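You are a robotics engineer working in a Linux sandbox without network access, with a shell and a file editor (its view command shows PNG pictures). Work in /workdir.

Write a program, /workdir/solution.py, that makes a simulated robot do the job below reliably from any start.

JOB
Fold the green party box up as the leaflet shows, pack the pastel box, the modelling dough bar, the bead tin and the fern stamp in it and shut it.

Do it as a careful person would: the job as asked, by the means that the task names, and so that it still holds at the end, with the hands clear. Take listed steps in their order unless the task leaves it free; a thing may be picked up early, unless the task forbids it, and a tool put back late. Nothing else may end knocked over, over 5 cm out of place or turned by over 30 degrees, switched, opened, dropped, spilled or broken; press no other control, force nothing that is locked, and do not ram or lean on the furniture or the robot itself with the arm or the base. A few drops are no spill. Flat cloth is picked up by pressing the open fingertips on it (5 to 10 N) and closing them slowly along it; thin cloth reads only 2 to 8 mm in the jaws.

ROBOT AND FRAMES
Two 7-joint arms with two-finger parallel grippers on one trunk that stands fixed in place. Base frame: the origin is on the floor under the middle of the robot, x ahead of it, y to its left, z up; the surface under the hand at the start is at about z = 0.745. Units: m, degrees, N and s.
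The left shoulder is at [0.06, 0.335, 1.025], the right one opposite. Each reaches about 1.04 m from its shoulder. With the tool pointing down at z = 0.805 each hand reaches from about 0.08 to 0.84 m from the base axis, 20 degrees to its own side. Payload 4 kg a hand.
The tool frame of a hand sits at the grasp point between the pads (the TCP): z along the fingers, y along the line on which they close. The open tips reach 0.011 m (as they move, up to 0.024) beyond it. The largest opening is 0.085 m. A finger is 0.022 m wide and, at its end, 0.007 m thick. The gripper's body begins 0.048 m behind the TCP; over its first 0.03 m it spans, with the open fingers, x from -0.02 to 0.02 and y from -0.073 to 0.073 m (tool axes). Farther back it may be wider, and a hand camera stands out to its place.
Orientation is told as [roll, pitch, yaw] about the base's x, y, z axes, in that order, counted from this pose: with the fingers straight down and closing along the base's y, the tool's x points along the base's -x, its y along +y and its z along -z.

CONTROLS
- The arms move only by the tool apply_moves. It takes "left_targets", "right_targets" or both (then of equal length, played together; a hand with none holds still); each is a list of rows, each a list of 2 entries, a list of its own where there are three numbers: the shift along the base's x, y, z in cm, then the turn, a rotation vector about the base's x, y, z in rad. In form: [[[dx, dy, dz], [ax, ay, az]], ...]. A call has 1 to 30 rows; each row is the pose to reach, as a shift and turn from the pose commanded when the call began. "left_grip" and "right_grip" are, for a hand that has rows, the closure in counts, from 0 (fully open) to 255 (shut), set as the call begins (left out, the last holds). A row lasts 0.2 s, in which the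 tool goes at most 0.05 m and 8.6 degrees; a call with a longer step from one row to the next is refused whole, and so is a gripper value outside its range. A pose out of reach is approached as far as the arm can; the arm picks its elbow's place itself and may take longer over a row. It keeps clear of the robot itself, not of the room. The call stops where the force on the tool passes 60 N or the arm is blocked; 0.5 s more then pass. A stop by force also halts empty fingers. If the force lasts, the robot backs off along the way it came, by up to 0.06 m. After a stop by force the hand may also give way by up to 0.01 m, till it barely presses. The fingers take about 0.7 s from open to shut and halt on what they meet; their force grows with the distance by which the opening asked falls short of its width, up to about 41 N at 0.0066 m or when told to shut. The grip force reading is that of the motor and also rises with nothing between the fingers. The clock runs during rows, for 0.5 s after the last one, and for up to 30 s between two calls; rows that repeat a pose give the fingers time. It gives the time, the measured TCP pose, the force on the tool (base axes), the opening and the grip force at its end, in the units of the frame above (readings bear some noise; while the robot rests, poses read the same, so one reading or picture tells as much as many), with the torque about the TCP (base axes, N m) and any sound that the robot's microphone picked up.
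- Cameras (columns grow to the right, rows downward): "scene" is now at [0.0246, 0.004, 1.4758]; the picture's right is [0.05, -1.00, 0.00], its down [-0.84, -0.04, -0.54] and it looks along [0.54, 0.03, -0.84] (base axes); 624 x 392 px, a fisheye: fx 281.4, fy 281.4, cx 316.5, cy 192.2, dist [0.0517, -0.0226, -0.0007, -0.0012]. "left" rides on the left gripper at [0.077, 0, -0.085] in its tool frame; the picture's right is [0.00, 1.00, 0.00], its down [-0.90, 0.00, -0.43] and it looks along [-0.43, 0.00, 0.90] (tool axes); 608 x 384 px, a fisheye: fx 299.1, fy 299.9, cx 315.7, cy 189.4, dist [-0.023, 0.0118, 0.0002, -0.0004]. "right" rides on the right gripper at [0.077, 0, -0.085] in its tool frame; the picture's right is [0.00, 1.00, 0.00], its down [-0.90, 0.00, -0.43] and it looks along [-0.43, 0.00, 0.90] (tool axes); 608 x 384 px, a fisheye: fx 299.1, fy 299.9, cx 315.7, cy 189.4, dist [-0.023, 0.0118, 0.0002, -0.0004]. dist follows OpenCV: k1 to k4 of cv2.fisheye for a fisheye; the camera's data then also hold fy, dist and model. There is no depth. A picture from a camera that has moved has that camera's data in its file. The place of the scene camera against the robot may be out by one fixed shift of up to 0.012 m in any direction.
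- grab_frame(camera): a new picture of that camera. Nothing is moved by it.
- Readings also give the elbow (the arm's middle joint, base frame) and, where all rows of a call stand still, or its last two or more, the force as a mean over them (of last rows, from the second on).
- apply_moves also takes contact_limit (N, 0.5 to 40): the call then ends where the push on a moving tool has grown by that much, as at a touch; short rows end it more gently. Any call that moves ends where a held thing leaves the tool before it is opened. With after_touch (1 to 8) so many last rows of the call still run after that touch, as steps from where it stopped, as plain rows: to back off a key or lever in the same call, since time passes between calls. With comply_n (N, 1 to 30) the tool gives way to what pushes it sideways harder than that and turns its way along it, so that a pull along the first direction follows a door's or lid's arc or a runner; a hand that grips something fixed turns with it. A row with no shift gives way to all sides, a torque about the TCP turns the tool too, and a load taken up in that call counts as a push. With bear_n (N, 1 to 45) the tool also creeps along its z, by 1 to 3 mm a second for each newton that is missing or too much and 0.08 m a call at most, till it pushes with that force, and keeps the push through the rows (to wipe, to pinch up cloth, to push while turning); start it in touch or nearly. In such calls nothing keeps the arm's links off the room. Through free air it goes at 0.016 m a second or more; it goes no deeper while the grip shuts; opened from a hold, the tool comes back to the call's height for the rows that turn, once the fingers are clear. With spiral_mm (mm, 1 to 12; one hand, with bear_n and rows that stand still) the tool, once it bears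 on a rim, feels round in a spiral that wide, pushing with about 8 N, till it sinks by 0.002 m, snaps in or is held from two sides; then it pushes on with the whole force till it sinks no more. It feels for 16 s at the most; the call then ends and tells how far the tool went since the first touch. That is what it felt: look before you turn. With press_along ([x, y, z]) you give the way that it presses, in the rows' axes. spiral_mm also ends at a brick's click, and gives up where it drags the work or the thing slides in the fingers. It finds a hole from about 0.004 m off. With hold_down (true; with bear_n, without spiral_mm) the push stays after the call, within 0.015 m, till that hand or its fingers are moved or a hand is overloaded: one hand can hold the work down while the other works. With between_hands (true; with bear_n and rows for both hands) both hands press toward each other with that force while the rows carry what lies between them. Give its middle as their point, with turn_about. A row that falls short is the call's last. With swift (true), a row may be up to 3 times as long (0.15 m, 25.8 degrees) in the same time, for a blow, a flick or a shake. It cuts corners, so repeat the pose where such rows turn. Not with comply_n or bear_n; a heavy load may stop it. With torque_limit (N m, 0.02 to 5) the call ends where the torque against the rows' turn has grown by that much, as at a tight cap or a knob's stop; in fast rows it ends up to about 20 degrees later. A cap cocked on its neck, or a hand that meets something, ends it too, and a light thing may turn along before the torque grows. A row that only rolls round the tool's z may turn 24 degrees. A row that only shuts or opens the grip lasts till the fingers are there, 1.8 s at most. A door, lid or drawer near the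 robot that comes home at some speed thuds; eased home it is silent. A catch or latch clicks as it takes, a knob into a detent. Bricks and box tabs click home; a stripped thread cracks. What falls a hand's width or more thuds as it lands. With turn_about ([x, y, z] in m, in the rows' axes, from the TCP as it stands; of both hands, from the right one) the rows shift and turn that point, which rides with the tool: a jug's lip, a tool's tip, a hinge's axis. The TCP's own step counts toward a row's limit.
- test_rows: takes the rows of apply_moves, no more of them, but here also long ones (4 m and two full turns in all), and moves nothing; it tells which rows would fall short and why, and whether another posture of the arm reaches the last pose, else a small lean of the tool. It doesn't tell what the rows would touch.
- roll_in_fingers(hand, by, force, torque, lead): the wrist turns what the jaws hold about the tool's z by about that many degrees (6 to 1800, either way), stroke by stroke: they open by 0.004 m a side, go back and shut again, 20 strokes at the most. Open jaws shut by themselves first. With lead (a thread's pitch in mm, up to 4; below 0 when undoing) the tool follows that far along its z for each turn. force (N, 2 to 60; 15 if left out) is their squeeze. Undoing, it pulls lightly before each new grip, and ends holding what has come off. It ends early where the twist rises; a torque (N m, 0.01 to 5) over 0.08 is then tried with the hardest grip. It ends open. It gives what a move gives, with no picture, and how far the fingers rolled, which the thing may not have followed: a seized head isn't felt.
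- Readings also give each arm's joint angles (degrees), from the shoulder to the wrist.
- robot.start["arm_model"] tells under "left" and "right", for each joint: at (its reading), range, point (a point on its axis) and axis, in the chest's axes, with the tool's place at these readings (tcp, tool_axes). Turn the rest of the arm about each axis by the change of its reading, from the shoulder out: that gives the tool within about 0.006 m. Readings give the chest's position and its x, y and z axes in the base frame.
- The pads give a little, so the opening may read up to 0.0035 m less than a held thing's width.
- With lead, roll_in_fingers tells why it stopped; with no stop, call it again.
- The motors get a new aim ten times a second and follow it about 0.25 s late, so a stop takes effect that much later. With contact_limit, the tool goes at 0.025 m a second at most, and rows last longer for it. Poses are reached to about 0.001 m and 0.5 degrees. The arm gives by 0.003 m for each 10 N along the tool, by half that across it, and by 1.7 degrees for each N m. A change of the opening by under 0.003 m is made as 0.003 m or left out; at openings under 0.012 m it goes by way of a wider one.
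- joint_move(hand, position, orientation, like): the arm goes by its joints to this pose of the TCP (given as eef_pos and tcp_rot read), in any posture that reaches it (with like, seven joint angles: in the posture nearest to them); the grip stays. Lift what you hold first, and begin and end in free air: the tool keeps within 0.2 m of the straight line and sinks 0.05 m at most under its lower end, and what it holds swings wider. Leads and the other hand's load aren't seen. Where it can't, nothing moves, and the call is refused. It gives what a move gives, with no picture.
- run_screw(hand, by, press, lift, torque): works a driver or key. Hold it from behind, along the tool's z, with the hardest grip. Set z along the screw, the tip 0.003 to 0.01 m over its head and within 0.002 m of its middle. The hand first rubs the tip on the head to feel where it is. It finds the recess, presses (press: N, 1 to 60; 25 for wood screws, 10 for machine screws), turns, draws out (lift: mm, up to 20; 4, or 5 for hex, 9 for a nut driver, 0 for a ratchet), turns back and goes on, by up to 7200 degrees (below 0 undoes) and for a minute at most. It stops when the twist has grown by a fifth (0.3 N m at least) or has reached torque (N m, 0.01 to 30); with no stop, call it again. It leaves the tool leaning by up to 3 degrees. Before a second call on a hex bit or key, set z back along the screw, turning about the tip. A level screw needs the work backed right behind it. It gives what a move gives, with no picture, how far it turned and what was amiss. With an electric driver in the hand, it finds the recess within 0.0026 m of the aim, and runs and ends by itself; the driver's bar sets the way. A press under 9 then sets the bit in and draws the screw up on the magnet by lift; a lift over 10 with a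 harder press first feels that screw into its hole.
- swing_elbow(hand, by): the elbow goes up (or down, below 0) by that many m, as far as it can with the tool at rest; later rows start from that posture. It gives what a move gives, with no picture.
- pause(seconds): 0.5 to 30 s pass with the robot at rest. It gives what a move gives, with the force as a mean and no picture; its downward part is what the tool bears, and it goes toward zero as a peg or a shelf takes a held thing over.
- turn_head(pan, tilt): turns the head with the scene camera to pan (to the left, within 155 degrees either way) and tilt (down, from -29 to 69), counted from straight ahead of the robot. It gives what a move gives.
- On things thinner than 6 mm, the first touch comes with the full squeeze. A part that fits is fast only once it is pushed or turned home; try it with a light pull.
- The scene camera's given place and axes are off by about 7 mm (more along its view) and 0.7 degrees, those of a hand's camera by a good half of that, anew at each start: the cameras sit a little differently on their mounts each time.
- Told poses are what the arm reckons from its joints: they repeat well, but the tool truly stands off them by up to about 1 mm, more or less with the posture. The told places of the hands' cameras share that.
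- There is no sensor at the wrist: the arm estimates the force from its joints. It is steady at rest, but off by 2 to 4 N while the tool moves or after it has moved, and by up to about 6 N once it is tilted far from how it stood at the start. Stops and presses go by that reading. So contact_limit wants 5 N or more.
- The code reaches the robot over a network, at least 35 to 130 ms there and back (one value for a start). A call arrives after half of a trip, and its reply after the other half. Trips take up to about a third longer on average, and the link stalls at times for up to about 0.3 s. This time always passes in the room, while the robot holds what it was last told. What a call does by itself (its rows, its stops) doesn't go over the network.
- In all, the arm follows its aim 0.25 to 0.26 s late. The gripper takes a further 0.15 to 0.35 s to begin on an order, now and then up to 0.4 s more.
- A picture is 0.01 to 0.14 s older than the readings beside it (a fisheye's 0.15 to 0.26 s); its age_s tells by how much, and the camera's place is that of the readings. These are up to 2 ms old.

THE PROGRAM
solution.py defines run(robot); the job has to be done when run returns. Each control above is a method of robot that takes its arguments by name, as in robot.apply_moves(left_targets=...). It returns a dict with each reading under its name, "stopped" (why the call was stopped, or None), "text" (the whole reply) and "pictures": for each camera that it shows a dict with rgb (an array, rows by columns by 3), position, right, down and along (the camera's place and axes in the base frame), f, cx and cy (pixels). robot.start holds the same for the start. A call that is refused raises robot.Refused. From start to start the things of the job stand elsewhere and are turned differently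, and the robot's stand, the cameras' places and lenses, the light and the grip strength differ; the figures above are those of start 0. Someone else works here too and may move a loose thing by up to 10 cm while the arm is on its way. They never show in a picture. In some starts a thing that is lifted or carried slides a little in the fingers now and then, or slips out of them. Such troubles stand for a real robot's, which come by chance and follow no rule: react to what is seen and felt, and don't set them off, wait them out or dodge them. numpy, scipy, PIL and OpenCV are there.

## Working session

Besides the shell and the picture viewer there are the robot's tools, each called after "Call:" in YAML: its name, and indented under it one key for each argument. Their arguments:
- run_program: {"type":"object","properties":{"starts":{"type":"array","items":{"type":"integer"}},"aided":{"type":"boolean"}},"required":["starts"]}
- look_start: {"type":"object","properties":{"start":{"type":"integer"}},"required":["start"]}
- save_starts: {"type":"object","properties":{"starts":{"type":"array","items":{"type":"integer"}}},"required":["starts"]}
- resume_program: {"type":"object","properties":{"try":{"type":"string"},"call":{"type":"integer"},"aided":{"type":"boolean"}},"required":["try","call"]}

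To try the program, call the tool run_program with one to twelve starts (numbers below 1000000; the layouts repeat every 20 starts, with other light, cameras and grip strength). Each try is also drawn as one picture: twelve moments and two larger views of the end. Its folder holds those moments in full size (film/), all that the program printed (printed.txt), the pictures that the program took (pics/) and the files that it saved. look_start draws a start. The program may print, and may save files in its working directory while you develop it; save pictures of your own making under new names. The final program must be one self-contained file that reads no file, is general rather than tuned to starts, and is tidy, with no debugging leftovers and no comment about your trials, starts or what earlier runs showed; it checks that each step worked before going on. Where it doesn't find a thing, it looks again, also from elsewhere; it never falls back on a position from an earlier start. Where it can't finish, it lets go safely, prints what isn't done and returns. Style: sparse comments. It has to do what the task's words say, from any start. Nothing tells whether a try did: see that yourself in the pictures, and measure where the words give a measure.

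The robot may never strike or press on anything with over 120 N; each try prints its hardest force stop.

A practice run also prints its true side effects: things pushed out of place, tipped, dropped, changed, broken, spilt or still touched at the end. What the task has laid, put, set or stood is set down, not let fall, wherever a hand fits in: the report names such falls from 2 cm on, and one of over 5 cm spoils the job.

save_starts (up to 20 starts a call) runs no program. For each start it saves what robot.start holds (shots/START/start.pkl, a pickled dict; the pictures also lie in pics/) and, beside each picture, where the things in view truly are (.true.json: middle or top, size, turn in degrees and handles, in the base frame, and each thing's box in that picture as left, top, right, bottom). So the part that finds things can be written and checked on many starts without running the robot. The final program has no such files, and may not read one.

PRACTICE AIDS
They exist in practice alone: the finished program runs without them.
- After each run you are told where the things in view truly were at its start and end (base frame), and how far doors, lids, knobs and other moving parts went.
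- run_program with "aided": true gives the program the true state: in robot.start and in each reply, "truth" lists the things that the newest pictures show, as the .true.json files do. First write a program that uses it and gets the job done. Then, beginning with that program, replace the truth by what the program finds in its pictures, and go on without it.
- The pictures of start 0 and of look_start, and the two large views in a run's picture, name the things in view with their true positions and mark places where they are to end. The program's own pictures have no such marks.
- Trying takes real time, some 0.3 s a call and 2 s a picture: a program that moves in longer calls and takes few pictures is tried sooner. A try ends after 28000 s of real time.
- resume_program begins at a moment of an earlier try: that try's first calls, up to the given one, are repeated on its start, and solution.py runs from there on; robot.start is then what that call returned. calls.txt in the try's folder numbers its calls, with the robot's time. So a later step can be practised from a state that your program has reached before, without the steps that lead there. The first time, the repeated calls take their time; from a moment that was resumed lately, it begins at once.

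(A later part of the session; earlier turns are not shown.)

```bash
cd /workdir; echo ------; cat dev/lab2.py; echo ------; cat dev/steps.py; echo -----; tail -40 solution.py
```

```text
------
import numpy as np, json, pickle, time
from scipy.spatial.transform import Rotation as Rot
np.set_printoptions(precision=1, suppress=True, linewidth=200)
DOWN = np.diag([-1.0, 1.0, -1.0])
TABLE=0.745
def rpy(r,p,y): return Rot.from_euler('xyz',[r,p,y],degrees=True).as_matrix()@DOWN
def rot(axis,deg): return Rot.from_rotvec(np.array(axis,float)/np.linalg.norm(axis)*np.radians(deg)).as_matrix()
def sin(d): return np.sin(np.radians(d))
def cos(d): return np.cos(np.radians(d))
def tool(cam,lu=0,lv=0):
    """camera azimuth from +u, wrist leaning by lu toward +u and lv toward +v (deg)"""
    return Rot.from_rotvec(np.radians([-lv,lu,0])).as_matrix()@rot([0,0,1],cam+180)@DOWN
LOG=open('log.txt','w')
def print(*a):
    LOG.write(' '.join(str(x) for x in a)+'\n'); LOG.flush()
SHORT={'front wall':'F','back wall':'B','lid':'L','tuck flap':'T'}
for s_,c_ in(('left','l'),('right','r')):
    for n_,k_ in(('front ear','fe'),('back ear','be'),('outer wall','o'),('wall top','t'),('inner wall','i'),('lid wing','w')): SHORT[s_+' '+n_]=c_+k_
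class Frame:
    def __init__(s,x,y,yaw):
        s.R=rot([0,0,1],yaw); s.o=np.array([x,y,TABLE]); s.yaw=yaw
    def p(s,q): return s.o+s.R@np.array(q,float)/1000
    def inv(s,p): return (np.array(p)-s.o)@s.R*1000
    def pose(s,q,R,off=(0,0,24)):
        R=s.R@R; return s.p(q)-R@np.array(off,float)/1000,R
SIDE={'left':1,'right':-1}
def shoulder(h): return np.array([0.06,0.335*SIDE[h],1.025])
def posture(h,pose,swivel=40):
    p,R=pose; k=SIDE[h]; a,b=0.4208,0.3144
    d=p-0.3095*R[:,2]-shoulder(h); n=np.linalg.norm(d); d/=n; n=min(n,a+b-1e-4)
    out=np.cross([0,0,k],d); out/=np.linalg.norm(out); up=np.cross(d,out)*k
    side=up*cos(swivel)+out*sin(swivel)
    c=(a*a+n*n-b*b)/(2*a*n); z=d*c+side*np.sqrt(1-c*c); y=np.cross(side,d)
    U=np.column_stack([np.cross(y,z),y,z]); q4=np.degrees(np.arccos((n*n-a*a-b*b)/(2*a*b)))
    q1,q2,q3=Rot.from_matrix(U).as_euler('ZYZ',degrees=True)
    q5,q6,q7=Rot.from_matrix((U@rot([0,1,0],q4)).T@R@np.diag([-1,-1,1])).as_euler('ZYZ',degrees=True)
    return [float(v) for v in(-k*q1,q2,k*q3,q4,k*q5,q6,k*q7)], shoulder(h)+a*z
class Bot:
    def swivel(s,h):
        p,R=s.pose(h); k=SIDE[h]; d=p-0.3095*R[:,2]-shoulder(h); d/=np.linalg.norm(d)
        out=np.cross([0,0,k],d); out/=np.linalg.norm(out); up=np.cross(d,out)*k; e=np.array(s.last[h+'_elbow'])-shoulder(h)
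        return np.degrees(np.arctan2(e@out,e@up))
    def place(s,h,pose,grip=None,swivel=40):
        return s.jump(h,pose,grip,like=posture(h,pose,swivel)[0])
    def __init__(s, robot):
        s.r=robot; s.last=robot.start; s.T=robot.start.get('truth',[]); s.F=None; s.A={}
        s.cmd={h:s.pose(h) for h in('left','right')}
    def pose(s,h): return np.array(s.last[h+'_eef_pos']), rpy(*s.last[h+'_tcp_rot'])
    def take(s,r):
        s.last=r; s.T=r.get('truth',s.T); return r
    def dense(s,h,way,step):
        out=[]; p0,Ra=s.cmd[h]
        for p,R in way:
            rv=Rot.from_matrix(R@Ra.T).as_rotvec()
            n=int(max(1,np.ceil(np.linalg.norm(p-p0)/step*1000),np.ceil(np.degrees(np.linalg.norm(rv))/8)))
            out+=[(p0+(p-p0)*k/n,Rot.from_rotvec(rv*k/n).as_matrix()@Ra) for k in range(1,n+1)]
            p0,Ra=p,R
        return out
    def move(s,left=None,right=None,step=40,lg=None,rg=None,**kw):
        ways={h:w for h,w in(('left',left),('right',right)) if w}
        if len(ways)==2 and len(left)==len(right):
            pts={h:[] for h in ways}; keep=dict(s.cmd)
            for k in range(len(left)):
                d={h:s.dense(h,[ways[h][k]],step) for h in ways}; n=max(map(len,d.values()))
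                for h in ways:
                    (p0,Ra),(p,R)=s.cmd[h],ways[h][k]; rv=Rot.from_matrix(R@Ra.T).as_rotvec()
                    pts[h]+=[(p0+(p-p0)*j/n,Rot.from_rotvec(rv*j/n).as_matrix()@Ra) for j in range(1,n+1)]; s.cmd[h]=ways[h][k]
            s.cmd=keep
        else: pts={h:s.dense(h,w,step) for h,w in ways.items()}
        n=max(map(len,pts.values()))
        for h in pts: pts[h]+=[pts[h][-1]]*(n-len(pts[h]))
        i=0
        while i<n:
            a={}
            for h in pts:
                p0,Ra=s.cmd[h]
                a[h+'_targets']=[[list((p-p0)*100),list(Rot.from_matrix(R@Ra.T).as_rotvec())] for p,R in pts[h][i:i+20]]
                g=lg if h=='left' else rg
                if g is not None: a[h+'_grip']=int(g)
            s.take(s.r.apply_moves(**a,**kw))
            if s.last['stopped'] and 'left the tool' in s.last['stopped']:
                for h in pts: s.cmd[h]=s.pose(h)
                k=i+int(s.last['stopped'].split('row ')[1].split()[0].strip(':'))-1
                print('  (left the tool)')
                return s.move(**{h:pts[h][k:] for h in pts},step=step,**kw)
            bad=False
            for h in pts:
                goal=pts[h][i:i+20][-1]; p,R=s.pose(h)
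                e=np.linalg.norm(p-goal[0])*1000; ang=np.degrees(Rot.from_matrix(R@goal[1].T).magnitude())
                f=np.linalg.norm(s.last[h+'_force'])
                off=s.last['stopped'] or e>5+f*0.9 or ang>3+f*0.1
                s.cmd[h]=(p,R) if off or 'bear_n' in kw else goal
                if off: s.say(h,f'  !!{e:.1f}mm {ang:.1f}deg'); bad=True
            if bad: break
            i+=20
        return s.last
    def go(s,h,way,grip=None,**kw):
        if isinstance(way,tuple): way=[way]
        return s.move(**{h:way,h[0]+'g':grip},**kw)
    def up(s,h,dz,**kw): return s.go(h,(s.cmd[h][0]+[0,0,dz/1000],s.cmd[h][1]),**kw)
    def jump(s,h,pose,grip=None,**kw):
        p,R=pose; e=Rot.from_matrix(R@DOWN).as_euler('xyz',degrees=True)
        s.take(s.r.joint_move(hand=h,position=[float(x) for x in p],orientation=[float(x) for x in e],**kw))
        s.cmd[h]=s.pose(h)
        return s.go(h,pose,grip=grip)
    def wait(s,t):
        while t>0: s.take(s.r.pause(seconds=min(30,t))); t-=30
    def extra(s):
        return [l.replace('the force on the tool changed by as much as was asked; the commanded pose now lies on the row\'s line, as far along as the tool got','touch') for l in s.last['text'].split('\n') if l and not l.startswith(('left','right','chest','head','clock'))]
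    def say(s,h,tag='',off=(0,0,24)):
        L=s.last; p,R=s.pose(h); F=s.F
        print(tag,h[0],F.inv(p+R@np.array(off)/1000),'F',np.array(L[h+'_force'])@F.R,'w',round(L[h+'_width']*1000,1),'q',*[round(q) for q in L[h+'_joint angles']],'sw',round(s.swivel(h)),*s.extra())
    def look(s,cam='scene'):
        s.T=s.r.grab_frame(camera=cam)['truth']
    def angles(s):
        d={SHORT[t['name'][16:]]:t['now'] for t in s.T if 'now' in t}; s.A.update(d); return d
    def box(s): return [t for t in s.T if t['name']=='green party box'][0]
    def locate(s):
        t=s.box(); o=np.array(t['centre'][:2]); yaw=t['yaw']
        ax=[np.degrees(np.arctan2(p['axis'][1],p['axis'][0])) for p in s.T if p['name'].endswith(('front wall','back wall','outer wall'))]
        if ax: yaw+=np.mean([(a-yaw+45)%90-45 for a in ax]+[0])
        s.F=Frame(*o,yaw); return s.F
    def show(s,tag='',h=None):
        t=s.box(); d=s.F.inv(t['centre']); x=''
        if h:
            p,R=s.pose(h); x=f"{s.F.inv(p+R[:,2]*0.024)} F{np.array(s.last[h+'_force'])@s.F.R}"
        print(tag,x,f"| d({d[0]:.0f},{d[1]:.0f},{d[2]:.0f},{t['yaw']-s.F.yaw:.0f}) tilt{t['tilt']}",' '.join(f'{k}={v:.0f}' for k,v in sorted(s.angles().items()) if abs(v)>1.5),*s.extra())
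FRONT,BACK=-90,90

def hold(b,h,at,R,force=30,high=100):
    O=(0,0,11); F=b.F
    b.go(h,[F.pose((*at,high),R,O),F.pose((*at,18),R,O)],grip=0); z=-3
    for k in range(4):
        b.go(h,F.pose((*at,z),R,O),step=4); f=b.last[h+'_force'][2]
        if f>force-4: break
        z-=(force-f)/3.5
    b.say(h,'hold %.0f'%z,O)
------
S=(-11,0,24)
def tipz(w): return float(np.interp(w,[0,20,42,64,85],[24,23.8,22,17.8,11]))
def counts(w): return int(round(255*(1-w/85)))
def padpose(b,cam,out,w,lean):
    out=np.array(out,float); R=tool(cam,*(out*lean)); off=(0,np.sign(R[:2,1]@out)*w/2,tipz(w))
    return lambda q:b.F.pose(q,R,off),off
def pad_lift(b,h,cam,hinge,out,L,pushes,top,key,w=42,lean=6,more=0):
    hinge,out=np.array(hinge,float),np.array(out,float)
    for push in pushes:
        b.locate(); P,off=padpose(b,cam,out,w,lean)
        at=lambda r,z:P((*(hinge+out*r),z))
        b.go(h,[at(L+8,50),at(L+8,12)],grip=counts(w)); b.go(h,[at(L+8,-0.5),at(L-push,-0.5)],step=3); b.say(h,'push %d'%push,off)
        arc=lambda t:at((L-push-more*min(1,t/12))*cos(t),(L-0.5*push)*sin(t)-0.5)
        b.go(h,[arc(t) for t in range(2,26,2)],step=8); b.show(24,h); b.say(h,'',off)
        if b.A[key]>12:
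            b.go(h,[arc(t) for t in range(28,top+1,4)],step=12); b.show(top,h)
            return arc
        b.go(h,at(L+8,80))
def break_back(b):
    F=b.locate()
    b.place('left',F.pose((-45,88,150),tool(BACK)))
    b.place('right',F.pose((65,-110,120),tool(180)),grip=128)
    hold(b,'left',(-45,88),tool(BACK))
    b.look()
    arc=pad_lift(b,'right',180,(65,61.5),(0,-1),181,(3,5,8),52,'B',more=2)
    b.go('right',[arc(t) for t in range(48,14,-4)],step=15); b.show('down','right')
    p,R=b.cmd['right']; b.go('right',[(p+F.R@[0,-0.015,0],R),(p+F.R@[0,-0.015,0.1],R)],step=15)
    b.up('left',30,step=5); b.up('left',100); b.look(); F=b.locate(); b.show('broken')
def break_front(b):
    F=b.F
    hold(b,'left',(15,5),tool(BACK,0,12),35,high=120); b.look()
    arc=pad_lift(b,'right',180,(65,-61.5),(0,-1),58,(4,7,10,13),52,'F',more=2)
    b.go('right',[arc(t) for t in range(48,10,-6)],step=10)
    p,R=b.cmd['right']; b.go('right',[(p+F.R@[0,-0.02,0],R),(p+F.R@[0,-0.02,0.1],R)],step=15)
    b.up('left',30,step=5); b.up('left',130); b.look(); F=b.locate(); b.show('broken')
def raise_back(b,top=141,w=25):
    F=b.F; R=tool(BACK); L=230.5
    b.go('left',F.pose((0,250,160),tool(BACK)),grip=255)
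    b.go('right',F.pose((10,-100,150),tool(FRONT,0,-20)))
    hold(b,'right',(10,-40),tool(FRONT,0,-32)); F=b.locate(); b.look(); b.show()
    def arc(t,r,lean=0): return F.pose((0,61.5+r*cos(t)+1.5*sin(t),r*sin(t)+1.5),tool(BACK,0,lean),S)
    def edge(t,over,lean=0): return F.pose((0,61.5+(L-1)*cos(t),L*sin(t)),tool(BACK,0,lean),(-11,0,24-over))
    t0=b.A['B']
    b.go('left',[F.pose((0,61.5+L*cos(t0-6)+8,L*sin(t0)+30),tool(BACK,0,-5),S),F.pose((0,61.5+L*cos(t0-6)+8,L*sin(t0)-30),R,S)])
    b.go('left',[edge(t,30-(t-t0)*0.15,max(0,t-45)*0.7) for t in np.arange(t0,88,4)],step=10); b.show(85,'left')
    b.go('left',[arc(88,200,30),arc(88,72,30)],step=15)
    b.go('left',[arc(t,72,max(0,30-(t-88))) for t in np.linspace(93,top,11)],step=5); b.show(top,'left')
    b.wait(w); b.show('held %d'%w,'left')
    b.go('left',[arc(t,72,max(0,120-t)) for t in range(125,90,-10)]+[F.pose((0,125,150),tool(BACK,0,15),S),F.pose((0,160,250),R,S)],step=12); b.show('free')
def raise_front(b,holds=((141,25),)):
    R=tool(FRONT,15,-20); F=b.F
    b.up('right',40,step=8); b.go('right',F.pose((35,-135,120),R,S),grip=255)
    b.go('left',[F.pose((-45,100,270),tool(BACK)),F.pose((-45,0,270),tool(0)),F.pose((-45,0,220),tool(FRONT))]); b.say('left')
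    F=b.locate(); hold(b,'left',(-45,8),tool(FRONT),35); b.look(); F=b.locate()
    arc=lambda t,r,k=1:F.pose((35,-61.5-r*cos(t)-1.5*sin(t),r*sin(t)+1.5),tool(FRONT,15*k,-20*k),S)
    R=tool(FRONT,0,-12)
    b.go('right',[F.pose((35,-130,45),R,S),F.pose((35,-130,6),R,S)],step=20); b.show('off','right')
    b.go('right',[F.pose((35,-114,6),R,S),F.pose((35,-108,12),R,S),F.pose((35,-101,22),R,S),arc(50,46),arc(60,46),arc(75,46),arc(90,46)],step=5); b.show(90,'right')
    for top,w in holds:
        b.go('right',[arc(t,46) for t in np.linspace(100,top,5)],step=5); b.show(top,'right')
        b.wait(w); b.show('held %d'%w,'right')
        b.go('right',[arc(t,46) for t in (120,105,90,70)],step=8); b.show('free')
    b.go('right',F.pose((35,-110,46),R,S),step=8)
-----
    hold(b,'left',(15,5),tool(BACK,0,12),35,high=120); b.look()
    arc=pad_lift(b,'right',180,(65,-61.5),(0,-1),58,(4,7,10,13),52,'F',more=2)
    b.go('right',[arc(t) for t in range(48,10,-6)],step=10)
    p,R=b.cmd['right']; b.go('right',[(p+F.R@[0,-0.02,0],R),(p+F.R@[0,-0.02,0.1],R)],step=15)
    b.up('left',30,step=5); b.up('left',130); b.look(); F=b.locate(); b.show('broken')
def raise_back(b,top=141,w=25):
    F=b.F; R=tool(BACK); L=230.5
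    b.go('left',F.pose((0,250,160),tool(BACK)),grip=255)
    b.go('right',F.pose((10,-100,150),tool(FRONT,0,-20)))
    hold(b,'right',(10,-40),tool(FRONT,0,-32)); F=b.locate(); b.look(); b.show()
    def arc(t,r,lean=0): return F.pose((0,61.5+r*cos(t)+1.5*sin(t),r*sin(t)+1.5),tool(BACK,0,lean),S)
    def edge(t,over,lean=0): return F.pose((0,61.5+(L-1)*cos(t),L*sin(t)),tool(BACK,0,lean),(-11,0,24-over))
    t0=b.A['B']
    b.go('left',[F.pose((0,61.5+L*cos(t0-6)+8,L*sin(t0)+30),tool(BACK,0,-5),S),F.pose((0,61.5+L*cos(t0-6)+8,L*sin(t0)-30),R,S)])
    b.go('left',[edge(t,30-(t-t0)*0.15,max(0,t-45)*0.7) for t in np.arange(t0,88,4)],step=10); b.show(85,'left')
    b.go('left',[arc(88,200,30),arc(88,72,30)],step=15)
    b.go('left',[arc(t,72,max(0,30-(t-88))) for t in np.linspace(93,top,11)],step=5); b.show(top,'left')
    b.wait(w); b.show('held %d'%w,'left')
    b.go('left',[arc(t,72,max(0,120-t)) for t in range(125,90,-10)]+[F.pose((0,125,150),tool(BACK,0,15),S),F.pose((0,160,250),R,S)],step=12); b.show('free')
def raise_front(b,holds=((141,25),)):
    R=tool(FRONT,15,-20); F=b.F
    b.up('right',40,step=8); b.go('right',F.pose((35,-135,120),R,S),grip=255)
    b.go('left',[F.pose((-45,100,270),tool(BACK)),F.pose((-45,0,270),tool(0)),F.pose((-45,0,220),tool(FRONT))]); b.say('left')
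    F=b.locate(); hold(b,'left',(-45,8),tool(FRONT),35); b.look(); F=b.locate()
    arc=lambda t,r,k=1:F.pose((35,-61.5-r*cos(t)-1.5*sin(t),r*sin(t)+1.5),tool(FRONT,15*k,-20*k),S)
    R=tool(FRONT,0,-12)
    b.go('right',[F.pose((35,-130,45),R,S),F.pose((35,-130,6),R,S)],step=20); b.show('off','right')
    b.go('right',[F.pose((35,-114,6),R,S),F.pose((35,-108,12),R,S),F.pose((35,-101,22),R,S),arc(50,46),arc(60,46),arc(75,46),arc(90,46)],step=5); b.show(90,'right')
    for top,w in holds:
        b.go('right',[arc(t,46) for t in np.linspace(100,top,5)],step=5); b.show(top,'right')
        b.wait(w); b.show('held %d'%w,'right')
        b.go('right',[arc(t,46) for t in (120,105,90,70)],step=8); b.show('free')
    b.go('right',F.pose((35,-110,46),R,S),step=8)
def run(robot):
    b=Bot(robot)
    break_back(b)
    break_front(b)
    raise_back(b)
    raise_front(b,((140,3),(140,8),(140,20)))
    b.look(); b.show()
```

```bash
cd /workdir; cat dev/geo.py; echo -----; cat dev/cam.py; echo ----; ls runs; tail -8 runs/021_start19/calls.txt; ls runs/021_start19 runs/021_start19/pics runs/021_start19/film
```

```text
import sys,cv2
exec(open('/workdir/dev/lab2.py').read().replace("LOG=open('log.txt','w')","LOG=sys.stdout"))
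from scipy.spatial import cKDTree
def sym(p): return p+[(-u,v) for u,v in p[::-1]]
def mir(p): return [(-u,v) for u,v in p]
P={'base':(None,None,sym([(98.3,-61.5),(98.3,61.5)])),
 'F':('base',((0,-61.5),(-1,0)),sym([(95,-119.5),(95,-61.5)])),
 'B':('base',((0,61.5),(1,0)),sym([(95,61.5),(95,120.5)])),
 'L':('B',((0,120.5),(1,0)),sym([(87.3,120.5),(87.3,240.5)])),
 'T':('L',((0,240.5),(1,0)),sym([(82,240.5),(82,275),(77,287),(65,292)]))}
for s,k in(('r',1),('l',-1)):
    m=(lambda p:p) if k>0 else mir
    ear=[(95,64),(152,64),(152,101),(128,115),(95,117)]
    P[s+'be']=('B',((95*k,0),(0,-k)),m(ear)); P[s+'fe']=('F',((95*k,0),(0,-k)),m([(u,-v) for u,v in ear]))
    P[s+'o']=('base',((98.3*k,0),(0,-k)),m([(98.3,-61.5),(157.5,-61.5),(157.5,61.5),(98.3,61.5)]))
    P[s+'t']=(s+'o',((157.5*k,0),(0,-k)),m([(157.5,-58),(164.7,-58),(164.7,58),(157.5,58)]))
    P[s+'i']=(s+'t',((164.7*k,0),(0,-k)),m([(164.7,-58),(221,-55),(221,55),(164.7,58)]))
    P[s+'w']=('L',((87.3*k,0),(0,-k)),m([(87.3,122),(100,126),(112,136),(125,154),(136,175),(136,214),(87.3,231)]))
def frames(A):
    T={}
    for n,(par,h,poly) in P.items():
        if par is None: T[n]=(np.eye(3),np.array([0,0,1.5])); continue
        R,t=T[par]; o=np.array([*h[0],0.]); D=rot([*h[1],0],A.get(n,0))
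        T[n]=(R@D,R@(o-D@o)+t)
    return T
def box(x0,x1,y0,y1,z0,z1,d=3):
    g=np.stack(np.meshgrid(*[np.linspace(a,b,max(2,int((b-a)/d)+1)) for a,b in((x0,x1),(y0,y1),(z0,z1))]),-1).reshape(-1,3)
    return g[(g==g.min(0)).any(1)|(g==g.max(0)).any(1)]
def link(a,b,r,hx):
    return np.vstack([box(-hx,hx,y-r,y+r,z-r*.7,z+r*.7,4) for y,z in np.linspace(a,b,12)])
def tipz(w): return np.interp(w,[0,20,42,64,85],[24,23.8,22,17.8,11])
def gripper(w):
    t=tipz(w); h=w/2; parts={}
    ky,kz=np.interp(w,[0,42,85],[56,62,63]),np.interp(w,[0,42,85],[-66,-72,-78])
    for k in(1,-1):
        f=lambda g:g*[1,k,1]
        parts['pad%+d'%k]=f(box(-11,11,h,h+6.5,t-37,t,2))
        parts['fing%+d'%k]=f(np.vstack([box(-8,8,h+6.5,h+13,t-40,t-6),box(-13,13,h+2,h+31,t-54,t-44)]))
        parts['knu%+d'%k]=f(np.vstack([link((h+25,t-50),(ky,kz),7,13),link((h+7,t-48),(12,-75),5,13),link((ky,kz),(32,-90),7,13),link(((h+7)*.7+3.6,(t-48)*.7-22),(12,-75),5,19)]))
    a=np.linspace(0,6.28,48)
    cyl=lambda r,z0,z1:np.array([(r*np.cos(q),r*np.sin(q),z) for q in a for z in np.arange(z0,z1,6)])
    parts['palm']=box(-19,19,-36,36,-95,-50,5)
    parts['body']=np.vstack([cyl(37,-150,-95),cyl(47,-330,-150)])
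    parts['cam']=np.vstack([box(66,96,-14,14,-116,-87),box(36,70,-12,12,-125,-112)]); parts['block']=box(-57,-32,-16,16,-135,-84)
    return parts
def world(pose,w): return {n:g@pose[1].T+pose[0] for n,g in gripper(w).items()}
def bp(q,R,off=(0,0,24)): return np.array(q,float)-R@np.array(off,float),R
def pdist(pts,poly):
    poly=np.array(poly,float); q=pts[:,:2]; d=np.full(len(q),1e9); ins=np.zeros(len(q),bool)
    for a,b in zip(poly,np.roll(poly,-1,0)):
        e=b-a; t=np.clip((q-a)@e/(e@e),0,1); d=np.minimum(d,np.linalg.norm(q-a-t[:,None]*e,axis=1))
        ins^=((a[1]>q[:,1])!=(b[1]>q[:,1]))&(q[:,0]<a[0]+(q[:,1]-a[1])*e[0]/(e[1]+1e-12))
    z=np.abs(pts[:,2])-1.5
    return np.where(ins,z,np.hypot(d,np.maximum(z,0)))
FR=[Frame(.45,.13,-90),Frame(.45,.25,-90),Frame(.45,.33,-75)]
def chk(tag,A,lim=6,sw=40,**hands):
    T=frames(A); out=[]; W={}
    for h,(pose,w) in hands.items():
        W[h]=world(pose,w); s=[]
        for n,(R,t) in T.items():
            d={k:pdist((g-t)@R,P[n][2]).min() for k,g in W[h].items()}
            s+=[f'{n}/{k}:{v:.0f}' for k,v in d.items() if v<lim and not(n=='base' and k[:3] in('pad','fin'))]
        s+=[f'table/{k}:{g[:,2].min():.0f}' for k,g in W[h].items() if g[:,2].min()<lim+3 and k[:3] not in('pad','fin')]
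        for F in FR:
            wp=(F.p(pose[0]),F.R@pose[1]); q,_=posture(h,wp,sw); n=np.linalg.norm(wp[0]-.3095*wp[1][:,2]-shoulder(h))
            if n>.728 or q[3]>142 or q[5]>113 or abs(q[6])>170: s.append(f'[y{F.o[1]} d={n:.3f} q4={q[3]:.0f} q6={q[5]:.0f} q7={q[6]:.0f}]')
        out.append(h[0]+': '+' '.join(s))
    if len(W)==2:
        a,b=[np.vstack(list(x.values())) for x in W.values()]; out.append('hands %.0f'%cKDTree(a).query(b)[0].min())
    print(tag,'|',' | '.join(out))
def draw(A,views=((0,89),(0,5),(90,5),(-35,30)),s=1.1,size=400,centre=(0,0,70),**hands):
    T=frames(A); ims=[]
    for az,el in views:
        V=(rot([0,0,1],az)@rot([1,0,0],90-el)).T; im=np.full((size,size,3),255,np.uint8)
        pr=lambda X:(((X-centre)@V.T)[:,:2]*[s,-s]+size/2).astype(np.int32)
        for (h,(pose,w)),c in zip(hands.items(),((200,60,60),(60,60,200))):
            for g in world(pose,w).values():
                for x,y in pr(g):
                    if 0<=x<size and 0<=y<size: im[y,x]=c
        for n,(R,t) in T.items(): cv2.polylines(im,[pr(np.c_[P[n][2],np.zeros(len(P[n][2]))]@R.T+t)],True,(0,140,0),1,cv2.LINE_AA)
        ims.append(im)
    return np.hstack(ims)
S=(-11,0,24); O=(0,0,11)
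-----
import numpy as np, json, cv2
from PIL import Image
def load(path):
    c=json.load(open(path+'.json')); c={k:(np.array(v) if isinstance(v,list) else v) for k,v in c.items()}
    c['rgb']=np.array(Image.open(path+'.png').convert('RGB')); return c
def project(c,P):
    d=np.asarray(P,float)-c['position']
    x=d@c['right']; y=d@c['down']; z=d@c['along']
    r=np.hypot(x,y)+1e-12; t=np.arctan2(r,z); k=c['dist']; t2=t*t
    td=t*(1+t2*(k[0]+t2*(k[1]+t2*(k[2]+t2*k[3]))))
    return np.stack([c['cx']+c['f']*td*x/r, c['cy']+c['fy']*td*y/r],-1)
----
002_start0
003_start19
004_start19
005_start19
006_start19
007_start19
008_start19
009_start19
010_start8
011_start8
012_start8
013_start8
014_start8
015_start8
016_start19
017_start19
018_start19
018_start9
019_start19
020_start19
021_start17
021_start19
76 194.7 s apply_moves
77 203.4 s pause
78 205.8 s apply_moves
79 209.1 s apply_moves
80 229.7 s pause
81 232.2 s apply_moves
82 233.6 s apply_moves
83 233.7 s grab_frame
runs/021_start19:
calls.txt
film
film.png
log.txt
pics
printed.txt
solution.py

runs/021_start19/film:
00_0s.png
01_24s.png
02_41s.png
03_52s.png
04_59s.png
05_80s.png
06_94s.png
07_106s.png
08_152s.png
09_170s.png
10_203s.png
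11_234s.png

runs/021_start19/pics:
000_left.json
000_left.png
000_right.json
000_right.png
000_scene.json
000_scene.png
012_scene.json
012_scene.png
029_scene.json
029_scene.png
035_scene.json
035_scene.png
057_scene.json
057_scene.png
067_scene.json
067_scene.png
090_scene.json
090_scene.png
106_scene.json
106_scene.png
```

View /workdir/runs/021_start19/film.png

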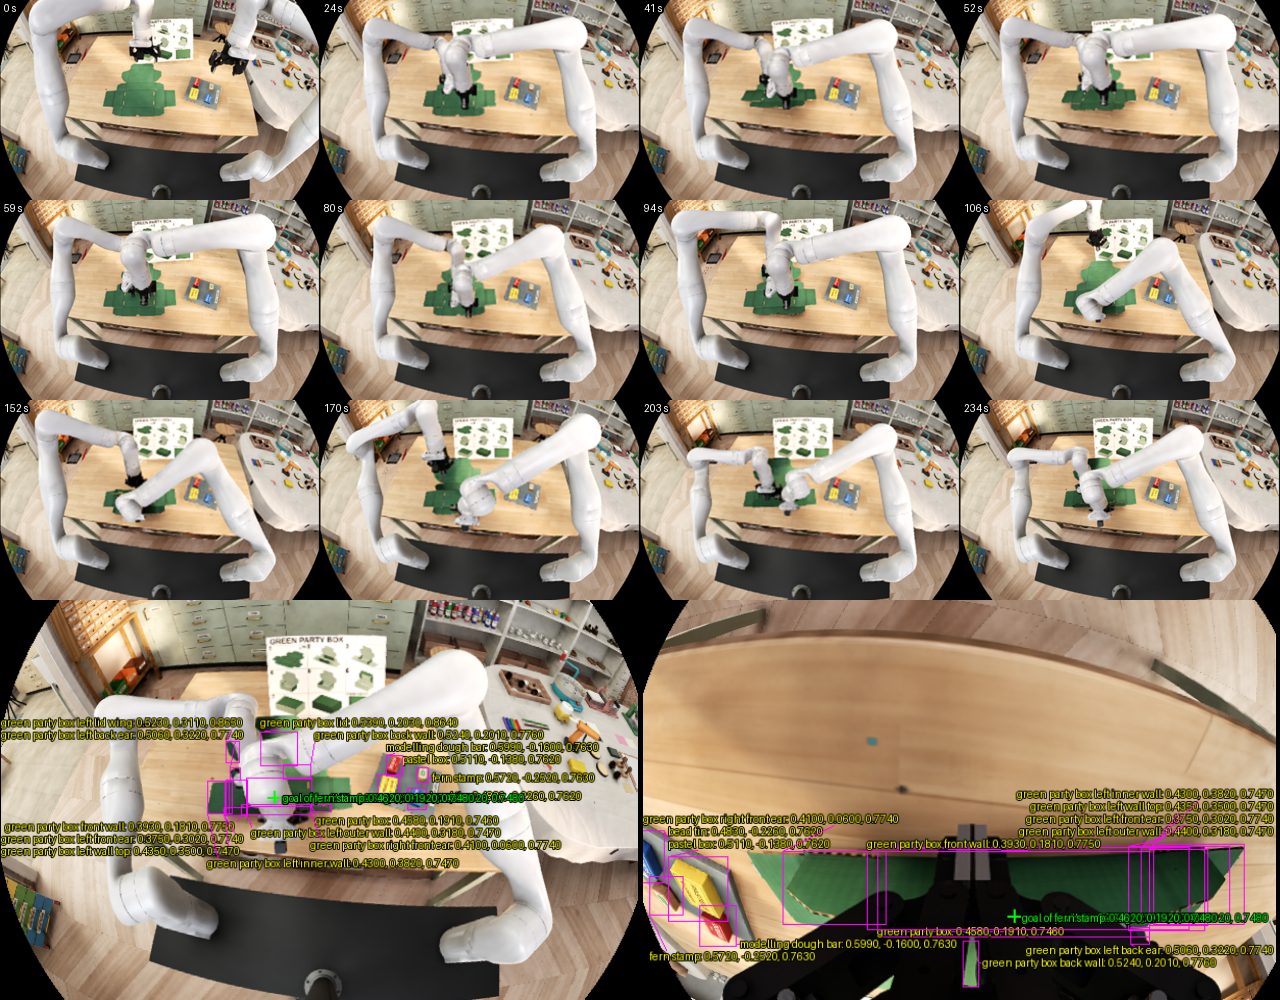

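View /workdir/start0/pics/000_scene.png

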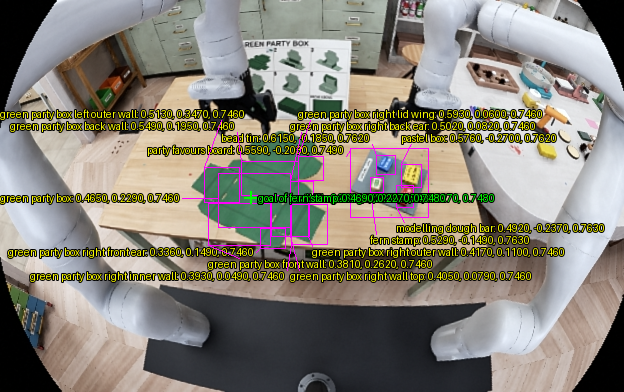

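```bash
cd /workdir; cat runs/021_start19/log.txt; ls; ls dev
```

```text
hold -10 l [-45.3  87.9   2.3] F [-1.4 -6.  27.3] w 85.5 q -17 55 -45 98 50 49 -57 sw 36
push 3 r [  64.9 -119.7    0.9] F [-0.8 -4.6  4.2] w 42.8 q 34 57 -45 89 54 54 -2 sw 38
24 [ 65.  -78.2  73.1] F[ 0.9  0.3 -0.8] | d(0,1,3,1) tilt1 
 r [ 65.  -99.3  73. ] F [ 0.9  0.3 -0.8] w 42.4 q 31 52 -50 84 49 63 4 sw 39
push 5 r [  64.8 -119.4    0.8] F [ 0.9 -9.   4. ] w 43.3 q 33 57 -46 89 54 55 -2 sw 38
24 [ 65.3 -80.9  72. ] F[ 0.8 -9.1  0.5] | d(1,6,25,1) tilt22 B=22 F=6 lo=2
 r [  65.4 -102.    72. ] F [ 0.8 -9.1  0.5] w 43.3 q 31 53 -50 84 49 64 5 sw 40
52 [ 64.6 -24.7 141.5] F[-0.7 -3.3 -0.4] | d(1,25,50,1) tilt51 B=51 F=6 lo=3
down [ 65.4 -85.1  49.2] F[ 1.3 -0.6  0.7] | d(1,5,22,1) tilt20 B=20 lo=3 ro=2
broken  | d(0,0,20,-0) tilt18 B=18
hold -9 l [15.2  5.   4. ] F [-5.5 -7.4 31.9] w 85.5 q -10 57 -48 96 40 56 -60 sw 39
push 4 r [  64.  -119.5    1.1] F [ 0.4 -5.7  3.4] w 43.3 q 33 57 -46 90 55 54 -1 sw 38
24 [ 64.7 -88.6  23.1] F[-0.9 -0.2 -1.4] | d(1,1,1,1) tilt0 B=4
 r [  64.7 -109.7   22.9] F [-0.9 -0.2 -1.4] w 42.4 q 32 56 -47 88 53 57 1 sw 38
push 7 r [  64.  -118.7    0.9] F [ 1.5 -9.6  3.1] w 43.5 q 33 57 -46 89 54 54 0 sw 38
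24 [ 64.7 -85.   22.9] F[-0.5 -1.7  0.4] | d(0,2,1,0) tilt0 B=3
 r [  64.7 -106.1   22.7] F [-0.5 -1.7  0.4] w 42.4 q 32 56 -46 88 53 57 2 sw 38
push 10 r [  64.1 -118.8    0.9] F [  2.  -15.4   3.1] w 44.0 q 32 58 -46 89 54 55 1 sw 39
24 [ 65.4 -91.6  18.5] F[  2.3 -13.   -2.3] | d(0,3,1,-0) tilt0 B=3 F=18
 r [  65.5 -112.7   18.6] F [  2.3 -13.   -2.3] w 44.0 q 31 56 -47 88 53 57 3 sw 39
52 [ 65.2 -76.5  42.9] F[  4.1 -11.6   2.4] | d(0,3,1,-0) tilt0 B=3 F=46
broken  | d(0,0,1,-0) tilt0 B=9 F=14 L=-2
hold -11 r [  8.  -38.8   7.9] F [ 6.9 -4.7 27.5] w 86.0 q 43 64 -47 90 92 65 58 sw 42
  | d(0,0,1,-0) tilt0 B=9 F=14
85 [  0.2  82.3 208. ] F[ 1.1  1.9 -1.3] | d(-1,0,1,-0) tilt0 B=80 F=14 L=10 T=3
141 [ 0.1 22.5 51.4] F[-0.4  9.1  9.4] | d(-1,0,1,-0) tilt0 B=138 F=14 L=-10 lbe=-6 rbe=-6
held 25 [-0.3 21.5 50.8] F[-1.9  7.6 10.2] | d(-1,0,1,-0) tilt0 B=139 F=14 L=-11 lbe=-8 rbe=-8
free  | d(-1,0,1,-0) tilt0 B=80 F=14
 l [-44.6   0.1 220.6] F [-0.9 -0.5  1.2] w 0.0 q -31 60 -106 97 58 100 100 sw 81
hold -11 l [-44.4   8.7   2. ] F [-3.5 -3.1 31.5] w 85.5 q -30 81 -86 112 83 83 90 sw 81
off [  34.7 -141.9    4.1] F[-0.9 -0.1  1.4] | d(0,0,1,-0) tilt0 B=80 F=15
90 [ 33.7 -77.3  44.8] F[-0.3 -5.6  0.7] | d(0,1,1,-0) tilt0 B=80 F=84
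140 [ 33.2 -40.1  31.2] F[-1.1 -4.5  4.4] | d(0,1,1,-0) tilt0 B=80 F=135
held 3 [ 33.1 -39.7  30.9] F[-1.5 -3.8  4.1] | d(0,1,1,-0) tilt0 B=80 F=135 lfe=-2 rfe=-2
free  | d(0,1,1,-0) tilt0 B=80 F=77
140 [ 34.4 -39.7  30.2] F[ 1.  -5.2  4.9] | d(0,1,1,-0) tilt0 B=80 F=136 lfe=-3 rfe=-3
held 8 [ 34.5 -39.3  30. ] F[ 0.8 -4.7  4.7] | d(0,1,1,-0) tilt0 B=80 F=136 lfe=-4 rfe=-4
free  | d(0,1,1,-0) tilt0 B=80 F=81
140 [ 34.3 -39.6  30.4] F[-0.9 -5.6  3.6] | d(0,1,1,-0) tilt0 B=80 F=136 lfe=-2 rfe=-2
held 20 [ 34.4 -39.2  30.1] F[-1.  -4.9  3.9] | d(0,1,1,-0) tilt0 B=80 F=136 lfe=-3 rfe=-3
free  | d(0,1,1,-0) tilt0 B=80 F=81
  | d(0,1,1,-0) tilt0 B=80 F=81
L
dev
pics
runs
shots
solution.py
start0
base0.py
cam.py
geo.py
grip.py
kin.py
lab.py
lab2.py
layouts.json
layouts.py
ortho.py
steps.py
tops.py
```

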